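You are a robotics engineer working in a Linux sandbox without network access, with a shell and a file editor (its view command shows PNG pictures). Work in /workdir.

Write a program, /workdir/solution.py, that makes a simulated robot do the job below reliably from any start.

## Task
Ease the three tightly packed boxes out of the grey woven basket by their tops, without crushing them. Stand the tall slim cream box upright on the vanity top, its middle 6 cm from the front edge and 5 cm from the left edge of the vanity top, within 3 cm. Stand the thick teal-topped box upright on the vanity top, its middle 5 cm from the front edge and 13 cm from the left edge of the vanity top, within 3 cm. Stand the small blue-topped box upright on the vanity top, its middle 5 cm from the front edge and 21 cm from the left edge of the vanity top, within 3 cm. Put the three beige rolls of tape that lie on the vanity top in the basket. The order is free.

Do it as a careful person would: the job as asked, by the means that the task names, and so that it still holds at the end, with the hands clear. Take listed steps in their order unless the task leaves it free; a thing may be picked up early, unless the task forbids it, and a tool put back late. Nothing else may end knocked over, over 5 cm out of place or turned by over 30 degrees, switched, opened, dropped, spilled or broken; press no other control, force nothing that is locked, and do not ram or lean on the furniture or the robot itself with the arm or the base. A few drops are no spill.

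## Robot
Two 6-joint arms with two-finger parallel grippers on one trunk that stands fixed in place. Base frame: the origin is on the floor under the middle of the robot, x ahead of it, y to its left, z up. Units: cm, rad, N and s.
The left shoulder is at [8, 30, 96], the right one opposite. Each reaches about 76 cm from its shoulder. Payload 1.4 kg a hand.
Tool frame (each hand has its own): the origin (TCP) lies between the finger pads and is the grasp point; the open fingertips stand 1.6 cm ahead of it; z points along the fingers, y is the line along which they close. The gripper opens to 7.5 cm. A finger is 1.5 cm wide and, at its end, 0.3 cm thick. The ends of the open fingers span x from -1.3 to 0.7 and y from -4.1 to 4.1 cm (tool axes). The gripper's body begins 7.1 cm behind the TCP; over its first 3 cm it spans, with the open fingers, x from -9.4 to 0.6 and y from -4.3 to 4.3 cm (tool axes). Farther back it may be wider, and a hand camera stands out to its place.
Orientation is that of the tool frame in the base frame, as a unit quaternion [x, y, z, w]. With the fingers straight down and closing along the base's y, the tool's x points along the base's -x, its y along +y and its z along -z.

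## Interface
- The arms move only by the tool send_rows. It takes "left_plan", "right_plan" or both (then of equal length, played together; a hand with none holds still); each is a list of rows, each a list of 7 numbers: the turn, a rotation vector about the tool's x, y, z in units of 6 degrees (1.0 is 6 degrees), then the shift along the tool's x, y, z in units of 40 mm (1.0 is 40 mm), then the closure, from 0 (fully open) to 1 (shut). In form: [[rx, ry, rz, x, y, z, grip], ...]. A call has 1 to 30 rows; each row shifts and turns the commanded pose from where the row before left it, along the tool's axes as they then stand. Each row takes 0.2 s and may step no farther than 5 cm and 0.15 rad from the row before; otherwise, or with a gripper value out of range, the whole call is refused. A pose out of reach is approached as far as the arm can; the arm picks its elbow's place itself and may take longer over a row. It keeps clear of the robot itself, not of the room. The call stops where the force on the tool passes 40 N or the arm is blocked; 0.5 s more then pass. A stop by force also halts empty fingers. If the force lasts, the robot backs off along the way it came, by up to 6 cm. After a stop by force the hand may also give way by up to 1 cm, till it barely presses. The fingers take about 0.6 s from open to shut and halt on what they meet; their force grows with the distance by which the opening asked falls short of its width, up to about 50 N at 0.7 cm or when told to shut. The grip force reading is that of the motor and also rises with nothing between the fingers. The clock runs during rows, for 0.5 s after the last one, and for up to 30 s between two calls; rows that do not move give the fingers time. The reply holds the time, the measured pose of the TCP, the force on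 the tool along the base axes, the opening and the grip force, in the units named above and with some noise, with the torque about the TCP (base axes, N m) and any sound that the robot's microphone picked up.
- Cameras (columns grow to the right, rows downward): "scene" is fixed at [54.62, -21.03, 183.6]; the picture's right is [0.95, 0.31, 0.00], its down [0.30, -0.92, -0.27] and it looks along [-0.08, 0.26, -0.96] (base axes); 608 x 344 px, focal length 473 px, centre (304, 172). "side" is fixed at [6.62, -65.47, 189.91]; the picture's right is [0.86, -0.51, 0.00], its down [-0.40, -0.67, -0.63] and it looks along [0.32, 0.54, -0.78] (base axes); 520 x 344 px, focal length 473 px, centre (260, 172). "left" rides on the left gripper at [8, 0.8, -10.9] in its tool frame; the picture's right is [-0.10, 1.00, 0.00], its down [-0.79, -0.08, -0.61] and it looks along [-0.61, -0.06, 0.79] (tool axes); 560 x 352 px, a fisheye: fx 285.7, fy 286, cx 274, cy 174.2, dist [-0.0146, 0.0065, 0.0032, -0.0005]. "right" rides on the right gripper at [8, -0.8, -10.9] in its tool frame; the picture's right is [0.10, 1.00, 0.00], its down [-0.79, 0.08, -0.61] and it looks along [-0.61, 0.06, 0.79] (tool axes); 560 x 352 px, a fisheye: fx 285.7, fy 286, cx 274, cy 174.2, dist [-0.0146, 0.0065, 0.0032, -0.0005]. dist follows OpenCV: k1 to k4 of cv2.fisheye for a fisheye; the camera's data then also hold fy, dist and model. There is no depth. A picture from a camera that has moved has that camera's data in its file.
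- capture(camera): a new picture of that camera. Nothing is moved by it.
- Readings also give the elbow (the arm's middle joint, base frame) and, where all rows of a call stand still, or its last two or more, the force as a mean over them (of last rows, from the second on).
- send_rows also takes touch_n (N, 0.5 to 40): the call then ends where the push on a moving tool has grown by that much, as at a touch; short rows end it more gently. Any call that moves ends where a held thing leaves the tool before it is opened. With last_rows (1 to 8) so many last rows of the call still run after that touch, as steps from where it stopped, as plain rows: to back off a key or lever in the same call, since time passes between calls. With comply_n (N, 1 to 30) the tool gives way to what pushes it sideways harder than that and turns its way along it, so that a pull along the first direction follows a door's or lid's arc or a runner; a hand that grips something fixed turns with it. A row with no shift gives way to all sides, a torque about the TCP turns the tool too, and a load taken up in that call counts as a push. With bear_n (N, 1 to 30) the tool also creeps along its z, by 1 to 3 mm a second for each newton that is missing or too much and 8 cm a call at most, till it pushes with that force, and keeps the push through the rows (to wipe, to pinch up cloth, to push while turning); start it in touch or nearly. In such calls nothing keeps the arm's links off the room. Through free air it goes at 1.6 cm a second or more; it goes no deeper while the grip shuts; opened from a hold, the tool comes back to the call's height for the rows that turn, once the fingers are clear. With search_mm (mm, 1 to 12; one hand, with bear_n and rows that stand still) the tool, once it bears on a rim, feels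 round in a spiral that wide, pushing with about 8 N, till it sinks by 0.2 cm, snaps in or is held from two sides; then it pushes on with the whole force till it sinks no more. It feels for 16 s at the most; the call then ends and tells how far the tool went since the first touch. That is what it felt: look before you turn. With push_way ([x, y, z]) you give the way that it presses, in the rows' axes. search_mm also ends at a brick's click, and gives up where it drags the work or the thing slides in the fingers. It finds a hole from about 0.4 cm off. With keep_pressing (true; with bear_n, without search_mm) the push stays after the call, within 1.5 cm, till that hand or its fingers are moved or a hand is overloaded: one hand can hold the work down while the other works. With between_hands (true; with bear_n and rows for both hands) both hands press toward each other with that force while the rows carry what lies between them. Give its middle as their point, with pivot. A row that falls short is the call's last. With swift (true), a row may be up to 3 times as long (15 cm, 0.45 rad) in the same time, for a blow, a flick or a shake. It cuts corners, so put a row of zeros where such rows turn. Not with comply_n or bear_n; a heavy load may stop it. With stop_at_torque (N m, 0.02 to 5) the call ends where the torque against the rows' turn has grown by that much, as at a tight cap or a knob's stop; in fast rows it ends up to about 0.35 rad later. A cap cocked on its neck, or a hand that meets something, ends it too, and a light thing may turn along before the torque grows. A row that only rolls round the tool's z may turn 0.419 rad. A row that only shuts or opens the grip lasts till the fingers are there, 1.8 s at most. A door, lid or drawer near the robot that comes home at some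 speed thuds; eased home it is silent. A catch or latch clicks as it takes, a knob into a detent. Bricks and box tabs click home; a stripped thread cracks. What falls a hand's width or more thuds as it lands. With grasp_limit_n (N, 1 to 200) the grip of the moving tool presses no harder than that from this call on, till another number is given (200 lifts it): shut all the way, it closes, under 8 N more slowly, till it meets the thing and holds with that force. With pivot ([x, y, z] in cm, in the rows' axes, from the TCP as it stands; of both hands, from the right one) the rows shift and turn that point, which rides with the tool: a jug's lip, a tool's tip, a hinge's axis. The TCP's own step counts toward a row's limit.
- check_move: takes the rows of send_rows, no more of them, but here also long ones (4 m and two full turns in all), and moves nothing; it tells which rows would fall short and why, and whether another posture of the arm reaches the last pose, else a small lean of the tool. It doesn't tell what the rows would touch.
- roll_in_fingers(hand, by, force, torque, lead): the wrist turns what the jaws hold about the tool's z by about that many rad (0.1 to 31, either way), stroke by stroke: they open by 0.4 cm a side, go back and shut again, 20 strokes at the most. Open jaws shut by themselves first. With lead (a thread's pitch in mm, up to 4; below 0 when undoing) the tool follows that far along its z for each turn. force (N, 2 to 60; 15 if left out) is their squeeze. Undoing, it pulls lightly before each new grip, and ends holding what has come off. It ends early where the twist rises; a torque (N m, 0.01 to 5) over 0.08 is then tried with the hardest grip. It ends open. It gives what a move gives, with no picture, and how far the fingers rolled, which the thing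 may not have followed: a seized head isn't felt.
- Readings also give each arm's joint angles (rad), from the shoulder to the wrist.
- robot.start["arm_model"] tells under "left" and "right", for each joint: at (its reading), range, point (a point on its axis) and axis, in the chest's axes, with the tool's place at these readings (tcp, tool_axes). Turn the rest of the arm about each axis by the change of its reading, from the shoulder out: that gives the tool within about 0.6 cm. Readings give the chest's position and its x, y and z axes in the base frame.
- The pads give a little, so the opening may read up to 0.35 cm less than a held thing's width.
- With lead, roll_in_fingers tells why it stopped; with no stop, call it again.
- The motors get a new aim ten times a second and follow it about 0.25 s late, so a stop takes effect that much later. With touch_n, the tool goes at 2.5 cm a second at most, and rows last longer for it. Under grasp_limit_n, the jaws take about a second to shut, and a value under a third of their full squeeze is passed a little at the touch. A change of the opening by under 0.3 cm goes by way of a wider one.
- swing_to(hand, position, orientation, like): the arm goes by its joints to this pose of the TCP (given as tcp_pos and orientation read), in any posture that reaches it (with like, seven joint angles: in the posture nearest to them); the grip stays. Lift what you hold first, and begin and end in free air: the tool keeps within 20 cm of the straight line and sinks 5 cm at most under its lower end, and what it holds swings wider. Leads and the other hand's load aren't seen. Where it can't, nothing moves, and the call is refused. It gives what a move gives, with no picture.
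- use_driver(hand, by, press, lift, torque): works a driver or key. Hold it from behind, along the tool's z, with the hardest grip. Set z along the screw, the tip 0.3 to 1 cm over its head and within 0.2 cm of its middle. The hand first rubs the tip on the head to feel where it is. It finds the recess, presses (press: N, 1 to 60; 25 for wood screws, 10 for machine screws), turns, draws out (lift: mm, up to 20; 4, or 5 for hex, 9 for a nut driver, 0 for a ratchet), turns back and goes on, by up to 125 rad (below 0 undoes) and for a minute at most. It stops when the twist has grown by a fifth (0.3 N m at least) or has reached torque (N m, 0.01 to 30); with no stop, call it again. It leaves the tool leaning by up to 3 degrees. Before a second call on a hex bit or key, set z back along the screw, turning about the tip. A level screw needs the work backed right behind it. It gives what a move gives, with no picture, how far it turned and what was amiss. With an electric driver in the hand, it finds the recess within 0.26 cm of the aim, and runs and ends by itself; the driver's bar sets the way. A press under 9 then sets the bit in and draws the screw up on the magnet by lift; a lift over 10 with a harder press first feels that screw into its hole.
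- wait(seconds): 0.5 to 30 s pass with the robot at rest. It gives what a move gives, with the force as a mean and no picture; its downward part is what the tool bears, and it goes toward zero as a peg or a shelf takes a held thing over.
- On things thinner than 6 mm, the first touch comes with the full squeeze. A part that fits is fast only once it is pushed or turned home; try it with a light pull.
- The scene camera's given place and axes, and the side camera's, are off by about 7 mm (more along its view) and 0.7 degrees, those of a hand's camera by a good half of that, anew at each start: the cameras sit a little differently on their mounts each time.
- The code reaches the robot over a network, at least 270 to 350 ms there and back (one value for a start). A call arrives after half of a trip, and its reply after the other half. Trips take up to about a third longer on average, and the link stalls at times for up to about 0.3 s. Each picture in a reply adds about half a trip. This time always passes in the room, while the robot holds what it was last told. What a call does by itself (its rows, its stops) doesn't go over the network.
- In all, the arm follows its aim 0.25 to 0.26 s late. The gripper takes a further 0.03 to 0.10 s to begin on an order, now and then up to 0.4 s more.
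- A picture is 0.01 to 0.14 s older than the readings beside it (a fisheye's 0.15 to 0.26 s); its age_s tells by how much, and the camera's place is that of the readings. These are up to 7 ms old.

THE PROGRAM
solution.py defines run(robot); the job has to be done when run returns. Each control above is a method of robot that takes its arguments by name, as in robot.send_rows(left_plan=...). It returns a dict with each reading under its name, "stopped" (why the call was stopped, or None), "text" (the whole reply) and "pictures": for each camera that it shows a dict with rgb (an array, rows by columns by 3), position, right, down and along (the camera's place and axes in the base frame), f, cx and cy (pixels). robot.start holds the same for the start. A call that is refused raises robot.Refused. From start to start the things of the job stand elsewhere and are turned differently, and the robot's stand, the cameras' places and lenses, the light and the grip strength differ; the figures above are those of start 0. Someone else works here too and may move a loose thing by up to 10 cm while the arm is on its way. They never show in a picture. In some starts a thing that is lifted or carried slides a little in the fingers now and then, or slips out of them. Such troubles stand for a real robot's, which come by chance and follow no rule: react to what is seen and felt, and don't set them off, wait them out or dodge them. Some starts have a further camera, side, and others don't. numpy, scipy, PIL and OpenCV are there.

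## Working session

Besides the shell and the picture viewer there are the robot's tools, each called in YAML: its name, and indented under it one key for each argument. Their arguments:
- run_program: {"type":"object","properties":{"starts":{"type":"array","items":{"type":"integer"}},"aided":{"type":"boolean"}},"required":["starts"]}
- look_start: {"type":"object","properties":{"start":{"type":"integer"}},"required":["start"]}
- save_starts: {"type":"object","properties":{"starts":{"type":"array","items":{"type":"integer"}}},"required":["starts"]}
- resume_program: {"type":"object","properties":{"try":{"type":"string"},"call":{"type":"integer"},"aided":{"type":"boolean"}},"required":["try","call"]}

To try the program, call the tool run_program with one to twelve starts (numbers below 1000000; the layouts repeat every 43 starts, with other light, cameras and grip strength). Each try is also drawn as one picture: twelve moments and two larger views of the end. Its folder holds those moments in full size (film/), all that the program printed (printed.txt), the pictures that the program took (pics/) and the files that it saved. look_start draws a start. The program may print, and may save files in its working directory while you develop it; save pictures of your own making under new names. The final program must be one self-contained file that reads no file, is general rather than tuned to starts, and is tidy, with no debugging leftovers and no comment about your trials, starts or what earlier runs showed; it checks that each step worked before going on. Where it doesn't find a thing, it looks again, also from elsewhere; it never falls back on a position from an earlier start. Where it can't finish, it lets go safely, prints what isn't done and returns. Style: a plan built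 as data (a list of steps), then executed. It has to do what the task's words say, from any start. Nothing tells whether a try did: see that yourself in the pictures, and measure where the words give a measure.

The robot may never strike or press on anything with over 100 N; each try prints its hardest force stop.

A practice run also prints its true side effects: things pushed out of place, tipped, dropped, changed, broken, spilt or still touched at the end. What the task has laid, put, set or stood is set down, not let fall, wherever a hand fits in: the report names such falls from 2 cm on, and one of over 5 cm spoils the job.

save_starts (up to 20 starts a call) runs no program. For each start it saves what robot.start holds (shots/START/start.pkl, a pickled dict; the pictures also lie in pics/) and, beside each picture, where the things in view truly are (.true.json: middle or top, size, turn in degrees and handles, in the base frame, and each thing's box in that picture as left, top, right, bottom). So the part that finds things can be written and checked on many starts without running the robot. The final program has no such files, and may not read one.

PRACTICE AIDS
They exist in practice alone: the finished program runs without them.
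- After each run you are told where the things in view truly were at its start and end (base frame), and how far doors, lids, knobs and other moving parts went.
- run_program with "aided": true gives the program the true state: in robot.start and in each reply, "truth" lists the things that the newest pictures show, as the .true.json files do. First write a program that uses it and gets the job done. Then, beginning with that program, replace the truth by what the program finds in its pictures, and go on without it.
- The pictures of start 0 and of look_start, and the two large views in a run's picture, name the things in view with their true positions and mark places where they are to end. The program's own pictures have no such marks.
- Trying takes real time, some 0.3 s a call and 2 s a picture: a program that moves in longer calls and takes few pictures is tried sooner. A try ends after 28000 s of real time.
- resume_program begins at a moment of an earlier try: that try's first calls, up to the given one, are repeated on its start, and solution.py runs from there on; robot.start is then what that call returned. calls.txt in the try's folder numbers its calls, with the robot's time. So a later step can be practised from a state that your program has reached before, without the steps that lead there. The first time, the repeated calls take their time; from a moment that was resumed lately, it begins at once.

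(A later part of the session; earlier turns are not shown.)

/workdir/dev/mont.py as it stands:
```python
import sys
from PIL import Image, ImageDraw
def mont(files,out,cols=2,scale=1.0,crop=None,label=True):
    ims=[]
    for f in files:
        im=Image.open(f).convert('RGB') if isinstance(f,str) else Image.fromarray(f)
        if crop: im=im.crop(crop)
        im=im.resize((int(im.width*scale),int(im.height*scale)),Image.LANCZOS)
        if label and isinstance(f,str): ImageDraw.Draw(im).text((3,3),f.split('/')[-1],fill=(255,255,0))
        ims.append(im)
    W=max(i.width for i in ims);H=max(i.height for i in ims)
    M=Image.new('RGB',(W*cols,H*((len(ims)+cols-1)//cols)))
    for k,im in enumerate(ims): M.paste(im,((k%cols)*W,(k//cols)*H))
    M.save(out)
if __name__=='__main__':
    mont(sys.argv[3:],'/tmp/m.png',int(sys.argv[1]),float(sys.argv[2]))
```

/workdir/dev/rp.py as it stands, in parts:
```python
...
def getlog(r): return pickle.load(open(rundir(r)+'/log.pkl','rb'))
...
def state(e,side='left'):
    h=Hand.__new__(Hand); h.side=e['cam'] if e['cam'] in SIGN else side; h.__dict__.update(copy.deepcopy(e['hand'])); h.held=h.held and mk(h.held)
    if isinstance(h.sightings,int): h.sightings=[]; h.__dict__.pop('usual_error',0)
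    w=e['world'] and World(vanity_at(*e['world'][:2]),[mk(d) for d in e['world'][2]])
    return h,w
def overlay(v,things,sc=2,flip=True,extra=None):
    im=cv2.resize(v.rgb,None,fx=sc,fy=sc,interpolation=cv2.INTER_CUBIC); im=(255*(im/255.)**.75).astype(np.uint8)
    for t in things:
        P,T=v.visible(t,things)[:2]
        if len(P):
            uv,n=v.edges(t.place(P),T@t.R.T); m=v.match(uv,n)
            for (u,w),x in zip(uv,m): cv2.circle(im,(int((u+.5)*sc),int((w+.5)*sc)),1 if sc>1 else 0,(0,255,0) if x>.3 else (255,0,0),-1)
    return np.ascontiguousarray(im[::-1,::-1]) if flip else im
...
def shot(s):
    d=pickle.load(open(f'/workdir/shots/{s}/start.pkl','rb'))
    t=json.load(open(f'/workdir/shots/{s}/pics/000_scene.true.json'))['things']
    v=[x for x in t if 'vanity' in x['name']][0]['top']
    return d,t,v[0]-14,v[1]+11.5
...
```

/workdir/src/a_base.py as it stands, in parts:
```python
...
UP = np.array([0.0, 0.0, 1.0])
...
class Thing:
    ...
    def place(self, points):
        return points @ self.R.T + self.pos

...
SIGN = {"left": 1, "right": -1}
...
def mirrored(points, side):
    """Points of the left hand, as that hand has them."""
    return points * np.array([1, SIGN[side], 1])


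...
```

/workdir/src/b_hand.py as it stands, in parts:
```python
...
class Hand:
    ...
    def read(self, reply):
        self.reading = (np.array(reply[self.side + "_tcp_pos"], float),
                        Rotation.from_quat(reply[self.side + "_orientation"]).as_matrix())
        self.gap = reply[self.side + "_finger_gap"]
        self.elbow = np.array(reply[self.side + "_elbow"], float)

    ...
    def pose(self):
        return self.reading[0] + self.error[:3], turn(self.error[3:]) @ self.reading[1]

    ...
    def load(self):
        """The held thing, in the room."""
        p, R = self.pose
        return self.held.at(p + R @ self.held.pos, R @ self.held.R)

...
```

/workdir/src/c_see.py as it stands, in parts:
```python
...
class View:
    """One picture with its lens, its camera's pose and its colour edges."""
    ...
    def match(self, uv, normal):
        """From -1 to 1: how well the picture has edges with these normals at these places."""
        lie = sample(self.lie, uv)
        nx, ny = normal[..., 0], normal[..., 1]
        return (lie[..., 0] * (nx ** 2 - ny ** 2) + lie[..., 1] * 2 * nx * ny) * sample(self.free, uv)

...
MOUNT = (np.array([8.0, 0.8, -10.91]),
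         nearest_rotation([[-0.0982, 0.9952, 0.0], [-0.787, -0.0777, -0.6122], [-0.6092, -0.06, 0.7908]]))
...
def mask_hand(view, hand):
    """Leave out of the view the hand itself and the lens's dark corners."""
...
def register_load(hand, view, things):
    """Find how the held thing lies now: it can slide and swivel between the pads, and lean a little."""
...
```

```bash
cd /workdir && ls runs | wc -l; for d in runs/0[12]*_start* runs/03*_start*; do [ -f $d/log.txt ] || continue; awk -v d=$d '/  take /{t=$2" "$3} /left the tool/&&/STOP/{print d, t, $2, $6; f=8; next} /slipped out|slid down/&&/TROUBLE in check|TROUBLE in stand|TROUBLE in stow/{print d,t,$0; f=8} f>0{f--; if($0~/~/) print "      ",$0}' $d/log.txt; done | cut -c1-130 | head -120
```

```text
97
runs/021_start12 teal gap 88.9 7
runs/023_start102 teal gap    TROUBLE in stand_box the teal has slid down in the fingers
             ~teal [67.1, 5.8, 95.6] 0.0 1
             ~teal [66.8, 5.8, 93.1] 0.0 1
runs/023_start104 cream gap 44.8 7
runs/025_start101 blue gap 149.3 7
             ~blue [72.4, -0.4, 90.3] 2.0 0
runs/025_start101 blue gap 278.3 7
             ~blue [70.3, 0.0, 90.3] 6.0 0
runs/025_start108 cream gap    TROUBLE in stand_box the cream has slid down in the fingers
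             ~cream [62.5, 6.3, 94.6] -1.0 2
             ~cream [62.8, 6.3, 94.5] 0.0 0
runs/028_start108 cream gap 40.8 7
             ~cream [61.9, 6.5, 94.5] -1.0 0
runs/030_start146 cream gap    TROUBLE in stand_box the cream has slid down in the fingers
runs/030_start146 cream gap 43.9 1
runs/030_start146 blue gap    TROUBLE in stand_box the blue has slid down in the fingers
             ~blue [62.6, 5.0, 90.5] 2.0 3
             ~blue [62.8, 5.0, 90.3] 2.0 0
runs/030_start147 teal gap    TROUBLE in stand_box the teal has slid down in the fingers
             ~teal [72.2, 17.2, 92.8] 0.0 1
runs/030_start153 roll 1 341.3 5
             ~roll [59.8, -11.9, 85.8] 0
runs/030_start171 roll 3 282.5 13
             ~roll [60.9, -5.8, 85.8] 0
             ~roll [55.4, -7.0, 87.4] 90
runs/035_start190 cream gap 40.8 1
runs/036_start190 roll 3 192.2 5
             ~roll [61.6, 8.9, 85.8] 0
runs/038_start1004 blue gap 369.6 7
             ~blue [70.8, -0.5, 90.3] -6.0 0
runs/038_start1004 roll 2 571.9 15
             ~basket [72.0, 3.7, 89.4] -90.0 0
             ~roll [65.6, -6.2, 87.4] 180
```

```bash
cd /workdir && python - <<'E'
import pickle,numpy as np,glob,sys
sys.path[:0]=['/workdir','/workdir/dev']
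from rp import *
# how far the given camera place is from the usual one, at the start and later
for s in list(range(0,12)):
    try: d=shot(s)[0]
    except Exception as e: continue
    out=[]
    for side in SIGN:
        p=np.array(d[side+'_tcp_pos']); R=Rotation.from_quat(d[side+'_orientation']).as_matrix()
        out.append((np.array(d['pictures'][side]['position'])-p)@R)
    print(s,*out)
Lg=getlog('038_start1004')
for e in Lg[:60:6]:
    if e['cam'] in SIGN:
        p,R=e['hand']['reading']; print((np.array(e['pic']['position'])-p)@R)
E
```

```text
0 [  8.09   0.74 -10.91] [  8.01  -0.75 -10.97]
1 [  7.99   0.74 -10.92] [  8.06  -0.77 -10.99]
2 [  8.03   0.88 -10.87] [  7.98  -0.8  -10.99]
3 [  7.96   0.76 -10.93] [  8.06  -0.8  -10.94]
4 [  8.     0.73 -10.92] [  8.01  -0.76 -10.96]
5 [  8.05   0.68 -10.92] [  8.03  -0.74 -10.94]
6 [  8.06   0.84 -10.91] [  7.97  -0.78 -10.97]
7 [  7.91   0.81 -10.92] [  8.05  -0.77 -10.99]
8 [  7.94   0.78 -10.9 ] [  8.03  -0.81 -10.99]
9 [  7.93   0.75 -10.92] [  8.03  -0.77 -10.98]
10 [  7.99   0.86 -10.91] [  7.98  -0.86 -10.97]
11 [  8.08   0.77 -10.89] [  7.96  -0.77 -10.93]
[  7.66   0.67 -10.41]
[  7.67   0.73 -10.38]
[  7.64   0.7  -10.39]
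[  7.64   0.68 -10.41]
[  7.66   0.71 -10.44]
[  7.68   0.7  -10.43]
[  7.67   0.68 -10.44]
[  7.68   0.72 -10.41]
```

```bash
cd /workdir && python - <<'E'
import pickle,numpy as np,glob,sys
sys.path[:0]=['/workdir','/workdir/dev']
from rp import *
for d in sorted(glob.glob('runs/03[0-8]_*')):
    try: Lg=pickle.load(open(d+'/log.pkl','rb'))
    except Exception: continue
    for side in SIGN:
        es=[e for e in Lg if e['cam']==side]
        if not es: continue
        g=np.median([(np.array(e['pic']['position'])-e['hand']['reading'][0])@e['hand']['reading'][1] for e in es],0)
        m=es[-1]['hand']['mount']
        print(d[5:],side,len(es),'given',g-mirrored(MOUNT[0],side),'found',m and m[0]-mirrored(MOUNT[0],side),es[0]['pic']['f'],es[0]['pic']['cx'])
E
cat runs/038_start1004/pics/000_left.json 2>/dev/null; ls runs/038_start1004/pics | head -4
```

```text
030_start135 left 35 given [ 0.04 -0.06 -0.09] found [ 0.13 -0.04 -0.  ] 285.7 274.0
030_start135 right 17 given [-0.04  0.03 -0.04] found [-0.04 -0.01 -0.34] 285.7 274.0
030_start140 left 50 given [ 0.02 -0.08 -0.01] found [-0.39 -0.02  0.05] 285.7 274.0
030_start141 left 52 given [0.02 0.03 0.04] found [-0.08 -0.16  0.12] 285.7 274.0
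030_start146 left 47 given [-0.    0.03  0.04] found [ 0.48 -0.04  0.02] 285.7 274.0
030_start146 right 18 given [-0.01 -0.01 -0.06] found [0.36 0.03 0.  ] 285.7 274.0
030_start147 left 59 given [ 0.04  0.01 -0.1 ] found [-0.32 -0.01 -0.03] 285.7 274.0
030_start153 left 37 given [ 0.01 -0.09 -0.02] found [ 0.08 -0.37  0.35] 285.7 274.0
030_start153 right 22 given [-0.01  0.05 -0.05] found [-0.38  0.19  0.79] 285.7 274.0
030_start157 left 40 given [0.02 0.01 0.06] found [ 0.02 -0.31  0.5 ] 285.7 274.0
030_start157 right 18 given [-0.   -0.01 -0.06] found [ 0.19 -0.13  0.08] 285.7 274.0
030_start159 left 51 given [0.01 0.06 0.03] found [-0.2  -0.13  0.23] 285.7 274.0
030_start164 left 35 given [ 0.05 -0.   -0.08] found [-0.25 -0.2   0.12] 285.7 274.0
030_start164 right 18 given [0.01 0.01 0.03] found [-0.32  0.31 -0.38] 285.7 274.0
030_start168 left 60 given [ 0.   -0.06  0.02] found [-0.15 -0.15 -0.5 ] 285.7 274.0
030_start170 left 36 given [ 0.04  0.01 -0.12] found [-0.18 -0.3  -0.38] 285.7 274.0
030_start170 right 17 given [-0.06  0.01 -0.04] found [ 0.07 -0.17 -0.11] 285.7 274.0
030_start171 left 34 given [ 0.03 -0.08 -0.02] found [-0.52  0.07  0.45] 285.7 274.0
030_start171 right 31 given [-0.    0.04 -0.05] found [-0.01  0.4  -0.03] 285.7 274.0
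031_start171 right 9 given [-0.01  0.03 -0.04] found [-0.01  0.4  -0.03] 285.7 274.0
032_start171 right 14 given [-0.    0.03 -0.04] found [-0.01  0.4  -0.03] 285.7 274.0
033_start168 left 52 given [ 0.   -0.06  0.02] found [-0.15 -0.16 -0.5 ] 285.7 274.0
033_start178 left 50 given [ 0.03 -0.11 -0.06] found [-0.08 -0.42 -0.04] 285.7 274.0
033_start184 left 52 given [ 0.04  0.01 -0.08] found [ 0.29  0.39 -0.35] 285.7 274.0
033_start190 left 60 given [ 0.04 -0.09 -0.06] found [ 0.01 -0.44  0.34] 285.7 274.0
033_start196 left 38 given [ 0.02 -0.09 -0.01] found [-0.45  0.26  0.35] 285.7 274.0
033_start196 right 18 given [-0.    0.03 -0.05] found [-0.47  0.16  0.51] 285.7 274.0
033_start202 left 51 given [ 0.03 -0.07 -0.06] found [ 0.13  0.27 -0.02] 285.7 274.0
033_start207 left 34 given [0.02 0.06 0.01] found [-0.04 -0.01  0.03] 285.7 274.0
033_start207 right 25 given [-0.01 -0.01 -0.05] found [ 0.54  0.11 -0.68] 285.7 274.0
033_start211 left 51 given [ 0.03  0.04 -0.04] found [-0.07 -0.03 -0.23] 285.7 274.0
034_start168 left 1 given [-0.02 -0.04 -0.01] found None 285.7 274.0
034_start190 left 1 given [ 0.05 -0.1  -0.04] found None 285.7 274.0
035_start168 left 82 given [-0.   -0.06  0.02] found [-0.15 -0.16 -0.5 ] 285.7 274.0
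035_start190 left 77 given [ 0.04 -0.09 -0.05] found [ 0.01 -0.44  0.34] 285.7 274.0
036_start168 left 68 given [ 0.   -0.05  0.02] found [-0.15 -0.16 -0.5 ] 285.7 274.0
036_start168 right 7 given [ 0.02  0.01 -0.08] found [-0.36 -0.03 -0.2 ] 285.7 274.0
036_start190 left 70 given [ 0.04 -0.09 -0.06] found [ 0.01 -0.44  0.34] 285.7 274.0
038_start1001 left 35 given [ 0.04 -0.03 -0.1 ] found [ 0.22 -0.05 -0.21] 285.7 274.0
038_start1001 right 17 given [-0.04  0.04 -0.03] found [-0.37  0.46 -0.08] 285.7 274.0
038_start1002 left 53 given [ 0.03  0.04 -0.03] found [-0.03 -0.01 -0.36] 285.7 274.0
038_start1004 left 176 given [-0.34 -0.11  0.49] found [ 0.45  0.07 -0.78] 285.7 274.0
038_start1004 right 27 given [ 0.    0.03 -0.06] found [-0.04  0.14  0.55] 285.7 274.0
{"position": [23.02, 30.63, 98.92], "right": [0.1061, 0.9944, -0.0062], "down": [0.7838, -0.0798, 0.6158], "along": [0.6118, -0.0702, -0.7878], "f": 285.7, "cx": 274.0, "cy": 174.2, "fy": 286.0, "dist": [-0.0146, 0.0065, 0.0032, -0.0005], "model": "fisheye", "age_s": 0.198}000_left.json
000_left.png
000_right.json
000_right.png
```

```bash
cd /workdir && ls runs/037_start1001/pics | grep png | head -48 | tr '\n' ' '; python - <<'E'
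import sys,glob; sys.path.insert(0,'dev')
from mont import mont
import numpy as np
from PIL import Image, ImageDraw
fs=sorted(glob.glob('runs/037_start1001/pics/*_left.png'))[6:18]
ims=[]
for f in fs:
    im=Image.open(f).convert('RGB').rotate(180); ImageDraw.Draw(im).text((3,3),f.split('/')[-1],fill=(255,255,0)); ims.append(np.array(im))
mont(ims,'/tmp/m.png',4,0.85)
E
```

```text
000_left.png 000_right.png 000_scene.png 000_side.png 003_scene.png 007_left.png 008_scene.png 009_side.png 010_scene.png 014_scene.png 015_left.png 017_left.png 019_left.png 024_left.png 030_left.png 035_left.png 038_left.png 040_left.png 043_left.png 046_left.png 047_scene.png 049_left.png 054_left.png 058_left.png 059_scene.png 063_scene.png 064_left.png 066_left.png 071_left.png 073_left.png 078_left.png 081_left.png 083_left.png 086_left.png 088_left.png 089_scene.png 091_left.png 098_left.png 102_left.png 103_scene.png 107_scene.png 108_left.png 110_left.png 115_left.png 119_left.png 122_left.png 124_left.png 126_left.png 
```

View /tmp/m.png

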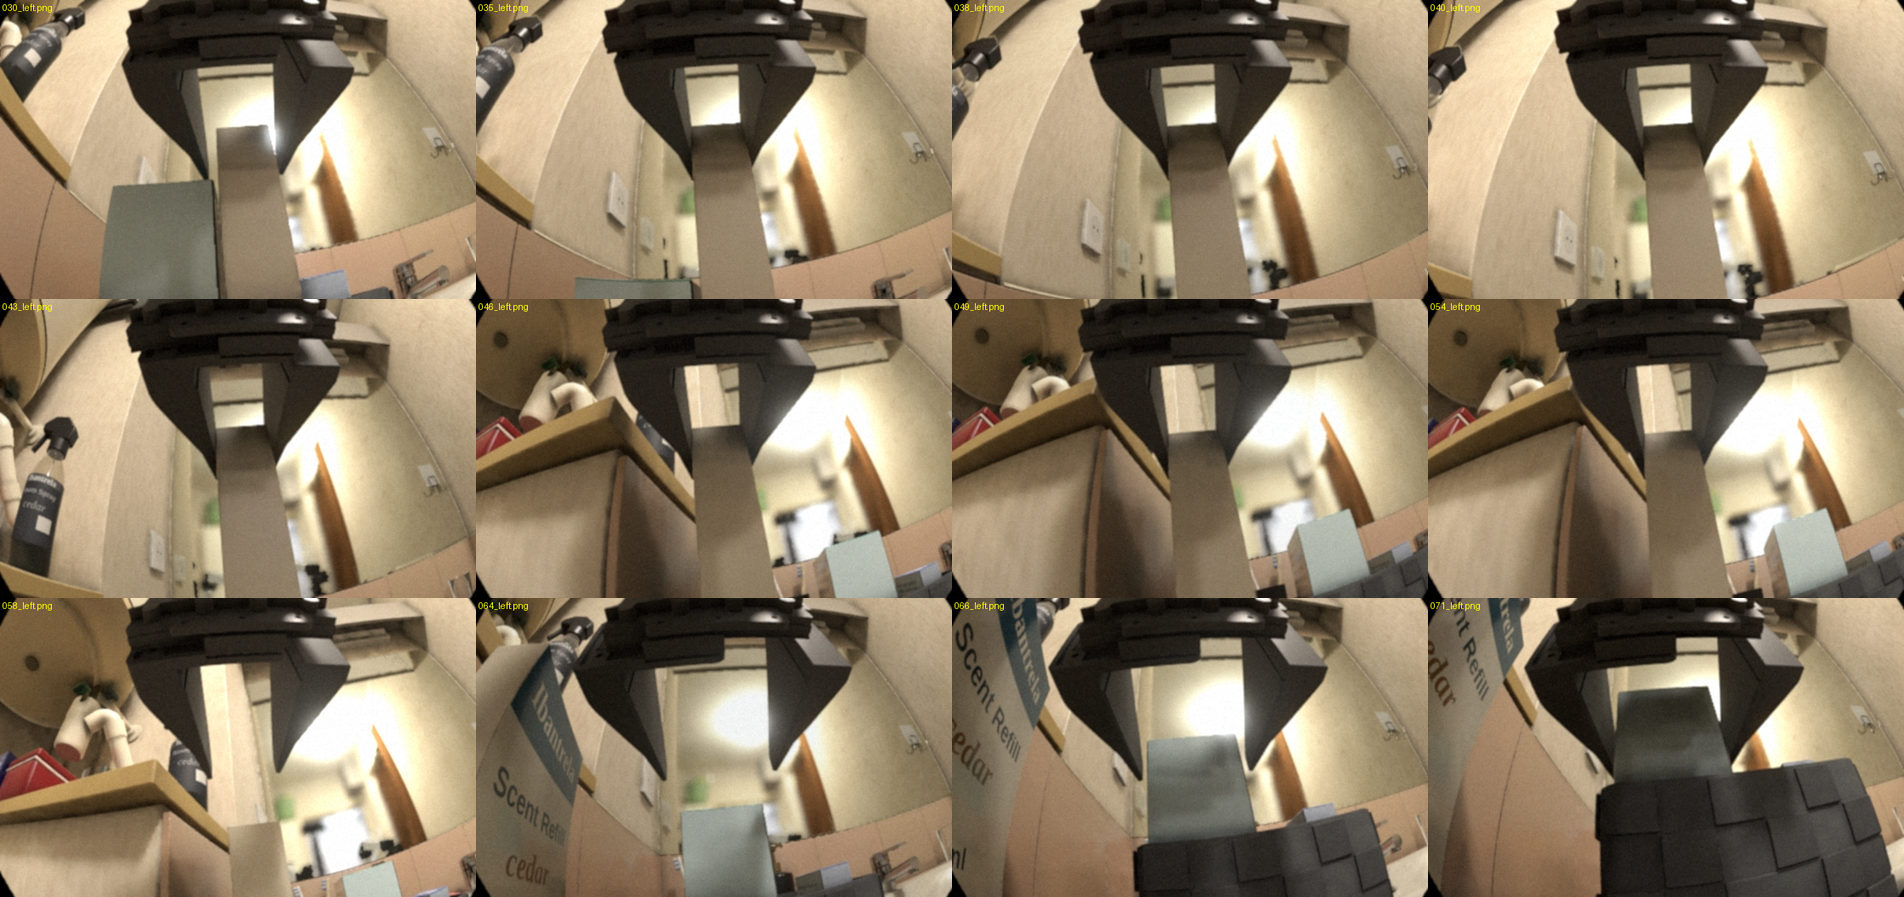

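```bash
cd /workdir && python - <<'E'
import sys,glob,json; sys.path.insert(0,'dev')
from mont import mont
for r in ('037','038'):
    print(r)
    for f in sorted(glob.glob(f'runs/{r}_start1001/pics/*_left.json'))[4:16]:
        j=json.load(open(f)); print('  ',f.split('/')[-1],j['position'],j['along'])
fs=sorted(glob.glob('runs/037_start1001/pics/*_scene.png'))
print([f[-13:] for f in fs])
mont([fs[i] for i in (5,6,7,8,9,-1)],'/tmp/m.png',3,1)
E
cut -c1-170 runs/038_start1001/log.txt | sed -n 10,48p | grep -v fixed
```

```text
037
   019_left.json [55.35, 1.95, 97.38] [0.7743, -0.0654, 0.6295]
   024_left.json [57.73, 2.03, 95.04] [0.7781, -0.0646, 0.6249]
   030_left.json [57.83, 2.04, 95.19] [0.7717, -0.0536, 0.6337]
   035_left.json [57.58, 2.04, 100.23] [0.7899, -0.063, 0.61]
   038_left.json [57.56, 2.19, 105.36] [0.7838, -0.0617, 0.618]
   040_left.json [57.67, 2.13, 107.66] [0.7852, -0.0661, 0.6157]
   043_left.json [46.31, 1.72, 107.58] [0.7905, -0.0676, 0.6087]
   046_left.json [46.98, 12.68, 97.62] [0.773, 0.1326, 0.6204]
   049_left.json [46.82, 12.58, 95.63] [0.7746, 0.1328, 0.6183]
   054_left.json [47.18, 12.59, 95.16] [0.7576, 0.1316, 0.6393]
   058_left.json [43.28, 11.69, 99.09] [0.7552, 0.1374, 0.6409]
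   064_left.json [52.82, 6.34, 95.53] [0.8053, -0.0588, 0.5899]
038
   019_left.json [55.43, 1.98, 97.35] [0.7728, -0.0638, 0.6315]
   022_left.json [57.69, 2.04, 95.0] [0.7746, -0.0631, 0.6293]
   027_left.json [57.61, 2.05, 100.15] [0.7921, -0.0728, 0.6061]
   029_left.json [57.58, 2.17, 105.23] [0.7863, -0.0696, 0.614]
   031_left.json [57.66, 2.0, 108.03] [0.779, -0.0685, 0.6233]
   034_left.json [46.53, 1.65, 108.03] [0.7841, -0.076, 0.616]
   037_left.json [47.08, 12.82, 97.42] [0.7763, 0.1257, 0.6178]
   040_left.json [46.87, 12.67, 95.21] [0.7753, 0.13, 0.6182]
   046_left.json [47.18, 12.31, 94.43] [0.7595, 0.1372, 0.6359]
   050_left.json [43.5, 11.25, 98.38] [0.7572, 0.1446, 0.637]
   056_left.json [53.9, 6.33, 95.55] [0.8073, -0.066, 0.5865]
   058_left.json [57.29, 6.39, 92.36] [0.8061, -0.0668, 0.5881]
['000_scene.png', '003_scene.png', '008_scene.png', '010_scene.png', '014_scene.png', '047_scene.png', '059_scene.png', '063_scene.png', '089_scene.png', '103_scene.png', '107_scene.png', '130_scene.png', '142_scene.png', '150_scene.png', '161_scene.png', '169_scene.png', '174_scene.png', '176_scene.png', '179_scene.png', '192_scene.png', '197_scene.png', '202_scene.png', '204_scene.png', '207_scene.png', '218_scene.png', '224_scene.png', '229_scene.png', '231_scene.png', '236_scene.png']
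  survey shift [-1.2 -1.4 0.0] F,L off [-0.3 -0.0] ['scene', 'side'] [] 4s
== stand_box cream t11
== use left t11
  plan_box ((90, -1.9, 2.0), 42) 0.2s
  look#6 t20 at [62.1 -1.1 106.4] err [-1.0 -1.2 -1.1] [0.1 1.5 -0.7]  tl:0.46 cm:0.48
  look#7 t23 at [61.9 0.1 107.0] err [-1.0 -1.2 -1.1] [0.2 1.5 -0.8]  tl:0.48 cm:0.48
  look#8 t25 at [65.1 -0.1 104.6] err [-1.1 -1.2 -1.0] [0.2 1.5 -1.0]  tl:0.66 cm:0.54
  look#9 t27 at [67.4 -0.1 102.2] err [-1.1 -1.3 -1.1] [0.3 1.6 -1.1]  tl:0.68 cm:0.63 be:0.44 bt:0.54
  take cream gap 2.92
      ~cream [72.1, 1.2, 98.9] 0.0 2
    load depth 2.3 tilt 1 off[0.0 -0.1 0.4] 0.0s
  look#10 t34 at [67.6 -0.2 106.8] err [-1.1 -1.3 -1.3] [0.2 1.4 -1.0]  tl:0.55
      ~cream [72.0, 1.3, 104.3] 0.0 1
    load depth 2.3 tilt 1 off[0.2 0.1 0.1] 0.0s
  look#11 t36 at [67.5 0.0 112.1] err [-1.1 -1.3 -1.3] [0.2 1.4 -1.0] 
      ~cream [72.1, 1.2, 107.3] 0.0 1
    load depth 2.2 tilt 0 off[0.1 -0.1 0.0] 0.1s
  look#12 t39 at [67.5 -0.2 115.0] err [-1.1 -1.3 -1.3] [0.2 1.4 -1.0] 
      ~cream [61.1, 0.9, 107.2] 0.0 1
    load depth 2.3 tilt 1 off[0.0 -0.1 0.3] 0.1s
  look#13 t43 at [56.4 -0.6 115.1] err [-1.0 -1.2 -1.1] [0.2 1.5 -0.8] 
      ~cream [61.3, 15.3, 96.9] 14.0 0
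    load depth 2.3 tilt 1 off[0.2 0.3 0.0] 0.0s
  look#14 t48 at [57.0 13.5 104.7] err [-0.9 -1.2 -0.9] [0.2 1.0 -1.0]  tl:0.60 be:0.64
      ~cream [61.2, 15.5, 94.7] 14.0 0
    load depth 2.3 tilt 0 off[0.3 0.0 0.2] 0.0s
  look#16 t51 at [56.8 13.6 102.5] err [-0.8 -0.9 -0.9] [0.0 0.9 -0.7]  tl:0.58 be:0.53 bt:0.44
      ~cream [61.5, 15.1, 94.2] 14.0 1
    load depth 2.4 tilt -1 off[0.4 0.3 0.2] 0.0s
  look#17 t57 at [56.9 13.3 101.9] err [-0.8 -1.0 -0.9] [0.0 0.8 -0.8]  tl:0.58 be:0.52 bt:0.45
      ~cream [61.8, 14.9, 94.1] 13.0 0
  look#18 t61 at [53.2 12.5 105.9] err [-0.9 -0.9 -0.9] [0.3 0.9 -0.8]  tl:0.42 be:0.50 cm:0.29
== stand_box teal t61
== use left t61
```

View /tmp/m.png

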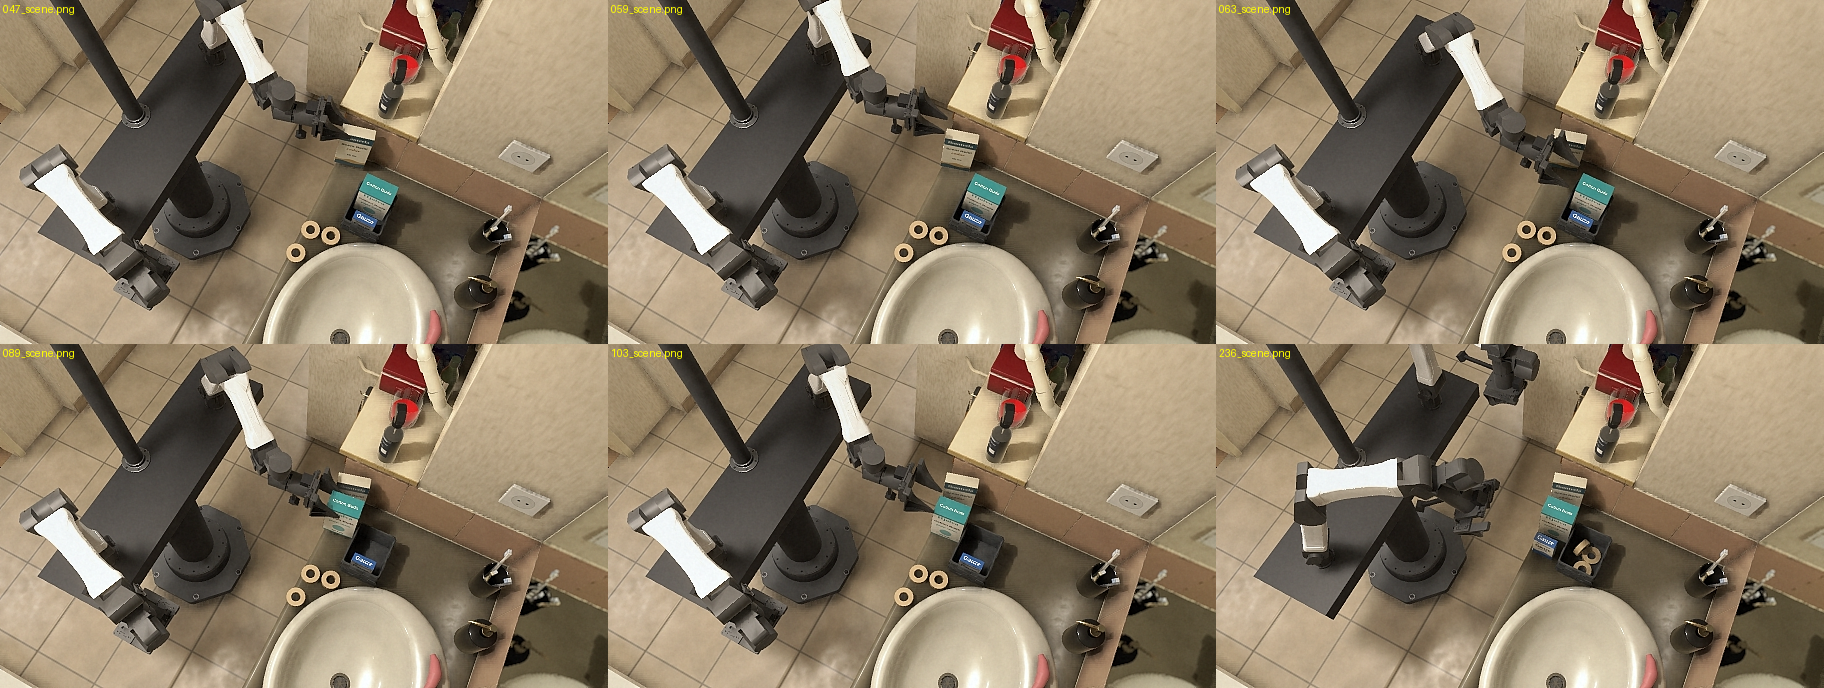

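```bash
cd /workdir && cat > /tmp/t70.py <<'E'
import sys; sys.path[:0]=['/workdir','/workdir/dev']
from rp import *
from PIL import Image
Lg=getlog('038_start1001')
def pic(f):
    j=json.load(open(f[:-3]+'json')); j['rgb']=np.array(Image.open(f).convert('RGB')); return j
e=Lg[10]; ims=[]
for r,ns in (('037',(35,38,40,43,46,49,54)),('038',(27,29,31,34,37,40,46))):
    h,w=state(e); print(r,h.held.pos)
    for n in ns:
        p=pic(f'runs/{r}_start1001/pics/{n:03d}_left.png'); v=View(p)
        R=v.pose[1]@MOUNT[1].T; h.reading=(v.pose[0]-R@MOUNT[0],R)
        mask_hand(v,h); register_load(h,v,[])
        L=h.load; print(n,'held',h.held.pos,'tilt %.1f'%np.degrees(np.arctan2(L.R[0,2],L.R[2,2])),'in tool %.1f'%np.degrees(np.arctan2(h.held.R[2,2],-h.held.R[0,2])),L.pos,'foot',L.place(-L.half*UP))
        v.pose=h.mount
        if n in (49,54,40,46): ims.append(overlay(v,[h.held],1.5)[:,250:600])
mont(ims[2:4]+ims[-2:],'/tmp/m.png',4)
E
python /tmp/t70.py
```

```text
037 [7.77 0.   3.43]
35 held [ 7.42 -0.02  3.64] tilt 1.2 in tool -0.3 [70.82 -0.21 99.6 ] foot [70.63 -0.13 90.5 ]
38 held [ 7.41 -0.02  3.64] tilt 0.6 in tool -0.3 [ 70.81  -0.06 104.88] foot [70.71 -0.01 95.78]
40 held [ 7.4  -0.02  3.65] tilt 0.8 in tool -0.3 [ 70.92  -0.2  107.14] foot [70.8  -0.14 98.04]
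43 held [ 7.72 -0.04  3.55] tilt 1.4 in tool -0.2 [ 59.46  -0.6  106.62] foot [59.24 -0.51 97.52]
46 held [ 7.7  -0.04  3.56] tilt 0.5 in tool -0.2 [59.95 13.92 96.9 ] foot [59.86 13.91 87.8 ]
49 held [ 8.17 -0.12  3.5 ] tilt 0.7 in tool -0.1 [59.73 13.77 94.41] foot [59.63 13.69 85.31]
54 held [ 8.21 -0.11  3.44] tilt -0.8 in tool -0.0 [60.03 13.77 94.27] foot [60.16 13.69 85.17]
038 [7.77 0.   3.43]
27 held [ 7.59 -0.06  3.62] tilt 1.4 in tool -0.3 [70.83 -0.26 99.27] foot [70.6  -0.12 90.18]
29 held [ 7.6  -0.06  3.62] tilt 0.9 in tool -0.3 [ 70.8   -0.13 104.49] foot [70.66 -0.02 95.4 ]
31 held [ 7.6  -0.05  3.62] tilt 0.2 in tool -0.3 [ 70.87  -0.33 107.46] foot [70.83 -0.24 98.36]
34 held [ 7.59 -0.05  3.62] tilt 0.7 in tool -0.3 [ 59.74  -0.75 107.34] foot [59.62 -0.61 98.24]
37 held [ 7.56 -0.05  3.63] tilt 0.7 in tool -0.3 [60.13 14.   96.79] foot [60.02 14.05 87.69]
40 held [ 7.57 -0.05  3.62] tilt 0.6 in tool -0.3 [59.9  13.92 94.58] foot [59.8  13.96 85.48]
46 held [ 7.58 -0.05  3.62] tilt -0.8 in tool -0.3 [60.19 13.54 94.12] foot [60.31 13.46 85.02]
```

View /tmp/m.png

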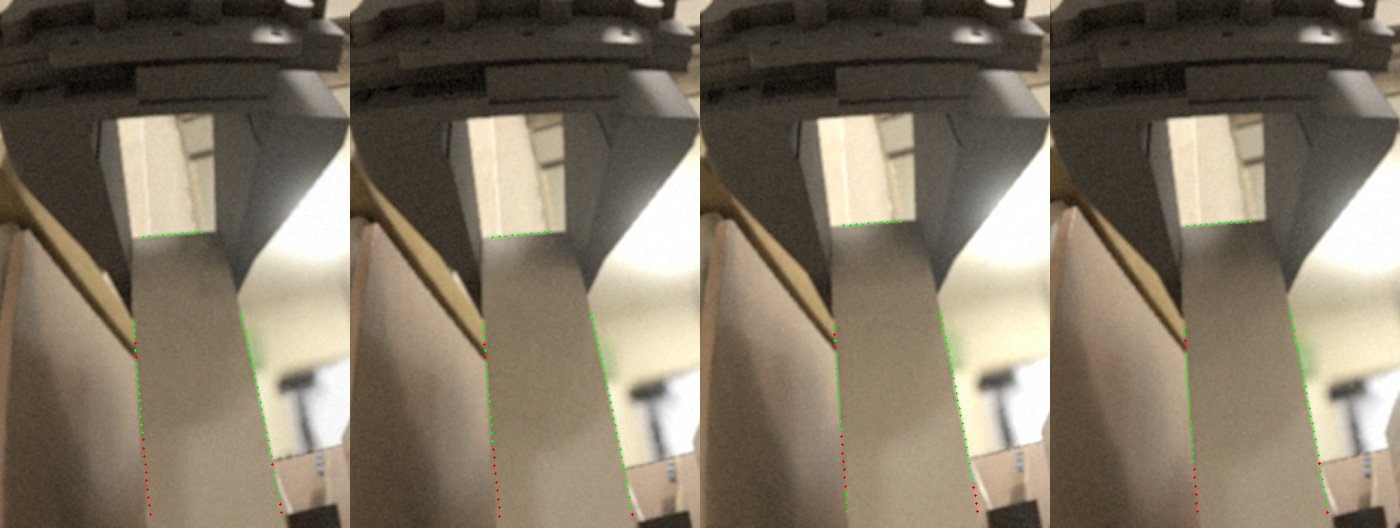

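```bash
cd /workdir && cat > /tmp/t71.py <<'E'
import sys; sys.path[:0]=['/workdir','/workdir/dev']
from rp import *
from PIL import Image
import re
for d in sorted(glob.glob('runs/03[0-8]_*')+glob.glob('runs/02[5-9]_*')):
    try: L=open(d+'/log.txt').read().split('\n')
    except Exception: continue
    for a,b in zip(L,L[1:]):
        m=re.match(r'\s+~(cream|teal|blue) \[(.*)\] (\S+) (\d+)',a)
        if m and 'load' in b and (int(m[4])>=3): print(d[5:],a.strip(),'|',b.strip())
Lg=getlog('038_start1001')
def pic(f):
    j=json.load(open(f[:-3]+'json')); j['rgb']=np.array(Image.open(f).convert('RGB')); return j
e=Lg[15]; h,w=state(e); ims=[]
for f in ('runs/037_start1001/pics/047_scene.png','runs/038_start1001/pics/038_scene.png','runs/037_start1001/pics/059_scene.png'):
    v=View(pic(f)); v.pose=e['cams']['scene']; ims.append(overlay(v,[h.load],8,False)[100*8:185*8,315*8:395*8])
mont(ims,'/tmp/m.png',3)
E
python /tmp/t71.py
```

```text
025_start101 ~cream [61.2, 1.5, 107.0] 1.0 3 | load 0.62 depth 3.0 tilt -2 off[0.0 -0.3 -0.2] 0.2s
025_start101 ~cream [61.5, 15.5, 97.0] 13.0 5 | load 0.47 depth 3.0 tilt 3 off[0.0 -0.0 -0.4] 0.2s
025_start101 ~cream [61.8, 15.9, 95.2] 14.0 3 | load 0.54 depth 2.9 tilt -0 off[0.1 -0.1 -0.2] 0.2s
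025_start101 ~blue [72.5, -0.4, 91.2] 5.0 6 | load 0.00 depth 1.1 tilt -1 off[-0.0 -0.2 0.3] 0.1s
025_start101 ~blue [61.5, 0.3, 90.6] 0.0 3 | load 0.72 depth 0.8 tilt 2 off[-0.1 -0.2 0.2] 0.2s
025_start101 ~blue [61.8, 0.3, 90.2] 1.0 6 | load 0.73 depth 0.8 tilt -2 off[-0.0 0.0 0.2] 0.3s
025_start108 ~blue [52.0, 5.6, 93.1] -2.0 10 | load 0.46 depth 0.6 tilt 1 off[-0.6 -0.2 -0.7] 0.3s
025_start108 ~blue [52.2, 5.2, 91.2] -2.0 10 | load 0.45 depth 0.5 tilt 0 off[-0.7 0.0 -0.5] 0.2s
025_start108 ~blue [52.4, 5.1, 90.4] -1.0 11 | load 0.44 depth 0.6 tilt -1 off[-0.6 -0.0 -0.6] 0.2s
028_start101 ~cream [60.9, 1.4, 106.8] 2.0 4 | load 0.58 depth 1.8 tilt -3 off[0.0 -0.3 0.0] 0.2s
028_start101 ~cream [61.7, 15.7, 97.3] 14.0 7 | load 0.40 depth 1.6 tilt 3 off[-0.2 -0.2 -0.4] 0.2s
028_start101 ~cream [62.1, 16.1, 95.3] 15.0 4 | load 0.45 depth 1.4 tilt 1 off[-0.3 -0.4 -0.4] 0.3s
028_start101 ~cream [62.2, 15.4, 94.3] 14.0 3 | load 0.44 depth 1.5 tilt -1 off[-0.1 0.2 -0.4] 0.3s
028_start101 ~blue [61.5, 0.4, 92.3] 0.0 3 | load 0.78 depth 0.7 tilt 3 off[-0.1 -0.0 0.0] 0.2s
028_start101 ~blue [61.9, 0.0, 90.1] 0.0 3 | load 0.77 depth 0.6 tilt -1 off[-0.1 -0.0 0.1] 0.2s
028_start108 ~cream [51.9, 20.9, 97.0] 11.0 4 | load 0.50 depth 3.1 tilt 2 off[-0.5 -0.4 -0.3] 0.2s
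028_start108 ~cream [52.4, 21.1, 95.1] 12.0 5 | load 0.77 depth 3.2 tilt -1 off[-0.3 -0.3 0.0] 0.3s
028_start108 ~cream [52.5, 20.8, 94.3] 12.0 3 | load 0.80 depth 3.3 tilt -1 off[-0.3 -0.3 0.2] 0.2s
028_start108 ~blue [51.0, 5.4, 92.6] -2.0 7 | load 0.81 depth 1.0 tilt 0 off[0.3 -0.1 0.1] 0.3s
028_start108 ~blue [51.1, 5.8, 90.8] -2.0 8 | load 0.76 depth 1.0 tilt 1 off[0.3 -0.4 -0.0] 0.2s
028_start108 ~blue [51.8, 5.6, 90.3] -1.0 9 | load 0.80 depth 1.3 tilt -5 off[0.3 -0.6 0.1] 0.2s
028_start110 ~cream [56.3, 10.6, 97.1] 12.0 3 | load 0.72 depth 2.6 tilt 2 off[-0.2 -0.1 0.0] 0.3s
028_start110 ~cream [56.6, 10.6, 94.7] 12.0 4 | load 0.65 depth 2.5 tilt -0 off[-0.3 -0.3 0.3] 0.2s
028_start110 ~cream [56.8, 10.3, 94.4] 12.0 4 | load 0.75 depth 2.6 tilt -2 off[-0.2 -0.1 0.3] 0.2s
028_start110 ~teal [56.6, 2.8, 92.7] 4.0 3 | load 0.87 depth 4.0 tilt -2 off[-0.0 -0.2 -0.1] 0.3s
028_start110 ~blue [56.1, -4.8, 92.9] 0.0 4 | load 0.78 depth 1.2 tilt 1 off[0.2 0.0 0.2] 0.2s
028_start110 ~blue [55.8, -4.9, 90.4] 0.0 4 | load 0.76 depth 1.2 tilt 1 off[0.3 -0.0 0.4] 0.2s
028_start121 ~blue [51.7, 0.4, 92.9] -2.0 4 | load 0.79 depth 0.6 tilt 1 off[0.1 -0.1 -0.0] 0.2s
028_start121 ~blue [51.6, 0.6, 90.9] -2.0 4 | load 0.83 depth 0.8 tilt -2 off[0.2 -0.4 0.0] 0.2s
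028_start97 ~blue [51.8, 10.0, 90.1] 0.0 3 | load 0.84 depth 1.1 tilt -2 off[0.0 -0.1 -0.1] 0.2s
029_start125 ~teal [56.0, 18.1, 95.1] 5.0 3 | load 0.88 depth 4.3 tilt 1 off[0.2 0.2 -0.1] 0.3s
029_start125 ~teal [56.2, 18.4, 93.1] 5.0 3 | load 0.87 depth 4.3 tilt 1 off[0.0 -0.1 -0.2] 0.2s
029_start130 ~blue [56.7, 5.5, 90.1] -2.0 3 | load 0.86 depth 1.0 tilt -1 off[0.2 -0.4 0.0] 0.2s
030_start140 ~cream [51.6, 25.5, 96.7] 12.0 3 | load 0.81 depth 3.3 tilt -1 off[-0.1 -0.3 -0.0] 0.2s
030_start146 ~blue [62.6, 5.0, 90.5] 2.0 3 | load 0.00 depth 0.4 tilt -1 off[-0.1 -0.1 -0.2] 0.1s
030_start146 ~blue [51.9, 5.5, 90.1] 0.0 3 | load 0.83 depth 1.4 tilt -2 off[-0.0 -0.3 0.0] 0.2s
030_start147 ~teal [71.7, 17.3, 96.8] 0.0 3 | load 0.87 depth 4.3 tilt 3 off[0.3 -0.1 0.3] 0.2s
030_start147 ~blue [61.2, 10.4, 92.6] -1.0 3 | load 0.89 depth 1.1 tilt 0 off[0.2 -0.1 0.2] 0.2s
030_start147 ~blue [61.2, 10.6, 90.8] -1.0 3 | load 0.86 depth 1.1 tilt 0 off[0.1 -0.2 0.0] 0.2s
030_start147 ~blue [61.5, 10.4, 90.1] 0.0 4 | load 0.85 depth 1.2 tilt -2 off[0.2 -0.1 0.0] 0.2s
030_start153 ~cream [57.7, 10.7, 97.7] 11.0 3 | load 0.57 depth 2.7 tilt -0 off[-0.4 -0.1 -0.4] 0.3s
030_start153 ~blue [56.3, -4.5, 92.9] -2.0 4 | load 0.85 depth 1.2 tilt -1 off[0.2 -0.1 0.1] 0.2s
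030_start153 ~blue [56.2, -4.4, 90.5] -2.0 3 | load 0.82 depth 1.1 tilt -1 off[0.3 -0.2 0.4] 0.2s
030_start153 ~blue [56.2, -4.7, 90.1] -1.0 3 | load 0.87 depth 1.2 tilt -1 off[0.6 0.1 0.3] 0.2s
030_start157 ~cream [57.1, 15.8, 97.2] 14.0 8 | load 0.48 depth 2.2 tilt 0 off[-0.3 -0.3 -0.0] 0.3s
030_start157 ~cream [57.4, 15.5, 95.2] 14.0 8 | load 0.46 depth 2.1 tilt -0 off[-0.5 0.1 -0.2] 0.3s
030_start157 ~cream [57.6, 15.4, 94.6] 14.0 8 | load 0.48 depth 2.3 tilt -2 off[-0.4 0.1 -0.0] 0.2s
030_start157 ~blue [57.0, -0.3, 93.7] 0.0 6 | load 0.49 depth 1.0 tilt -1 off[-0.1 0.2 -0.1] 0.2s
030_start157 ~blue [57.0, -0.1, 91.3] -1.0 5 | load 0.43 depth 0.8 tilt -1 off[-0.4 0.1 -0.1] 0.2s
030_start157 ~blue [57.3, -0.2, 90.2] 0.0 6 | load 0.45 depth 0.9 tilt -1 off[-0.4 0.0 -0.0] 0.2s
030_start159 ~blue [61.6, 10.2, 92.7] -2.0 4 | load 0.76 depth 1.3 tilt -1 off[0.1 -0.1 0.0] 0.2s
030_start159 ~blue [61.5, 10.3, 90.9] -2.0 3 | load 0.77 depth 1.4 tilt 2 off[0.3 -0.3 0.0] 0.3s
030_start159 ~blue [61.9, 10.3, 90.2] -2.0 6 | load 0.75 depth 1.3 tilt 1 off[0.1 -0.4 0.2] 0.3s
030_start168 ~cream [56.4, 25.7, 96.7] 14.0 3 | load 0.57 depth 3.6 tilt -0 off[0.5 -0.2 -0.0] 0.2s
030_start168 ~teal [56.5, 17.8, 92.9] 6.0 3 | load 0.74 depth 3.9 tilt 0 off[0.1 0.1 0.1] 0.2s
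030_start168 ~blue [67.0, 8.2, 96.3] 1.0 3 | load 0.61 depth 1.0 tilt 1 off[-0.0 -0.2 -0.1] 0.2s
030_start168 ~blue [67.1, 8.2, 101.4] 1.0 3 | load 0.59 depth 1.2 tilt 1 off[0.4 -0.3 0.2] 0.2s
030_start168 ~blue [66.9, 8.2, 102.3] 1.0 3 | load 0.61 depth 1.9 tilt -7 off[1.0 -0.3 0.6] 0.2s
030_start168 ~blue [56.4, 7.9, 103.0] 1.0 3 | load 0.58 depth 2.0 tilt -8 off[1.0 -0.1 0.8] 0.2s
030_start168 ~blue [55.7, 9.9, 92.3] 1.0 8 | load 0.58 depth 1.6 tilt -0 off[0.8 0.3 0.7] 0.3s
030_start168 ~blue [55.6, 10.3, 90.5] 1.0 9 | load 0.56 depth 1.6 tilt -1 off[1.0 -0.0 0.5] 0.3s
030_start168 ~blue [55.9, 10.2, 90.3] 1.0 8 | load 0.61 depth 1.7 tilt -2 off[1.1 -0.1 0.5] 0.2s
030_start170 ~cream [57.7, 15.2, 96.6] 9.0 5 | load 0.61 depth 2.2 tilt -1 off[-0.7 0.4 0.0] 0.2s
030_start170 ~teal [56.6, 8.3, 93.3] 2.0 5 | load 0.71 depth 4.2 tilt 0 off[-0.2 -0.4 -0.1] 0.3s
030_start170 ~teal [57.0, 8.3, 92.7] 2.0 4 | load 0.71 depth 4.2 tilt -1 off[-0.4 -0.4 -0.2] 0.2s
030_start170 ~blue [56.8, 0.6, 92.8] -3.0 3 | load 0.79 depth 1.1 tilt 0 off[-0.2 -0.1 -0.1] 0.2s
030_start170 ~blue [56.5, 0.9, 90.7] -3.0 3 | load 0.80 depth 1.2 tilt 2 off[-0.2 -0.5 0.0] 0.2s
030_start170 ~blue [56.9, 0.2, 90.2] -3.0 6 | load 0.83 depth 1.2 tilt -2 off[0.1 -0.1 0.1] 0.2s
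033_start168 ~cream [66.6, 11.0, 106.3] 1.0 3 | load 0.75 depth 3.2 tilt 1 off[0.4 0.0 0.4] 0.1s
033_start202 ~teal [61.4, 18.2, 95.3] 4.0 3 | load 0.92 depth 4.0 tilt 1 off[-0.0 -0.0 -0.2] 0.1s
036_start190 ~teal [61.3, 18.5, 95.3] 4.0 4 | load 0.87 depth 3.3 tilt 1 off[0.2 -0.1 -0.2] 0.1s
036_start190 ~teal [61.6, 18.6, 93.4] 5.0 3 | load 0.85 depth 3.2 tilt 0 off[0.1 -0.1 -0.1] 0.1s
```

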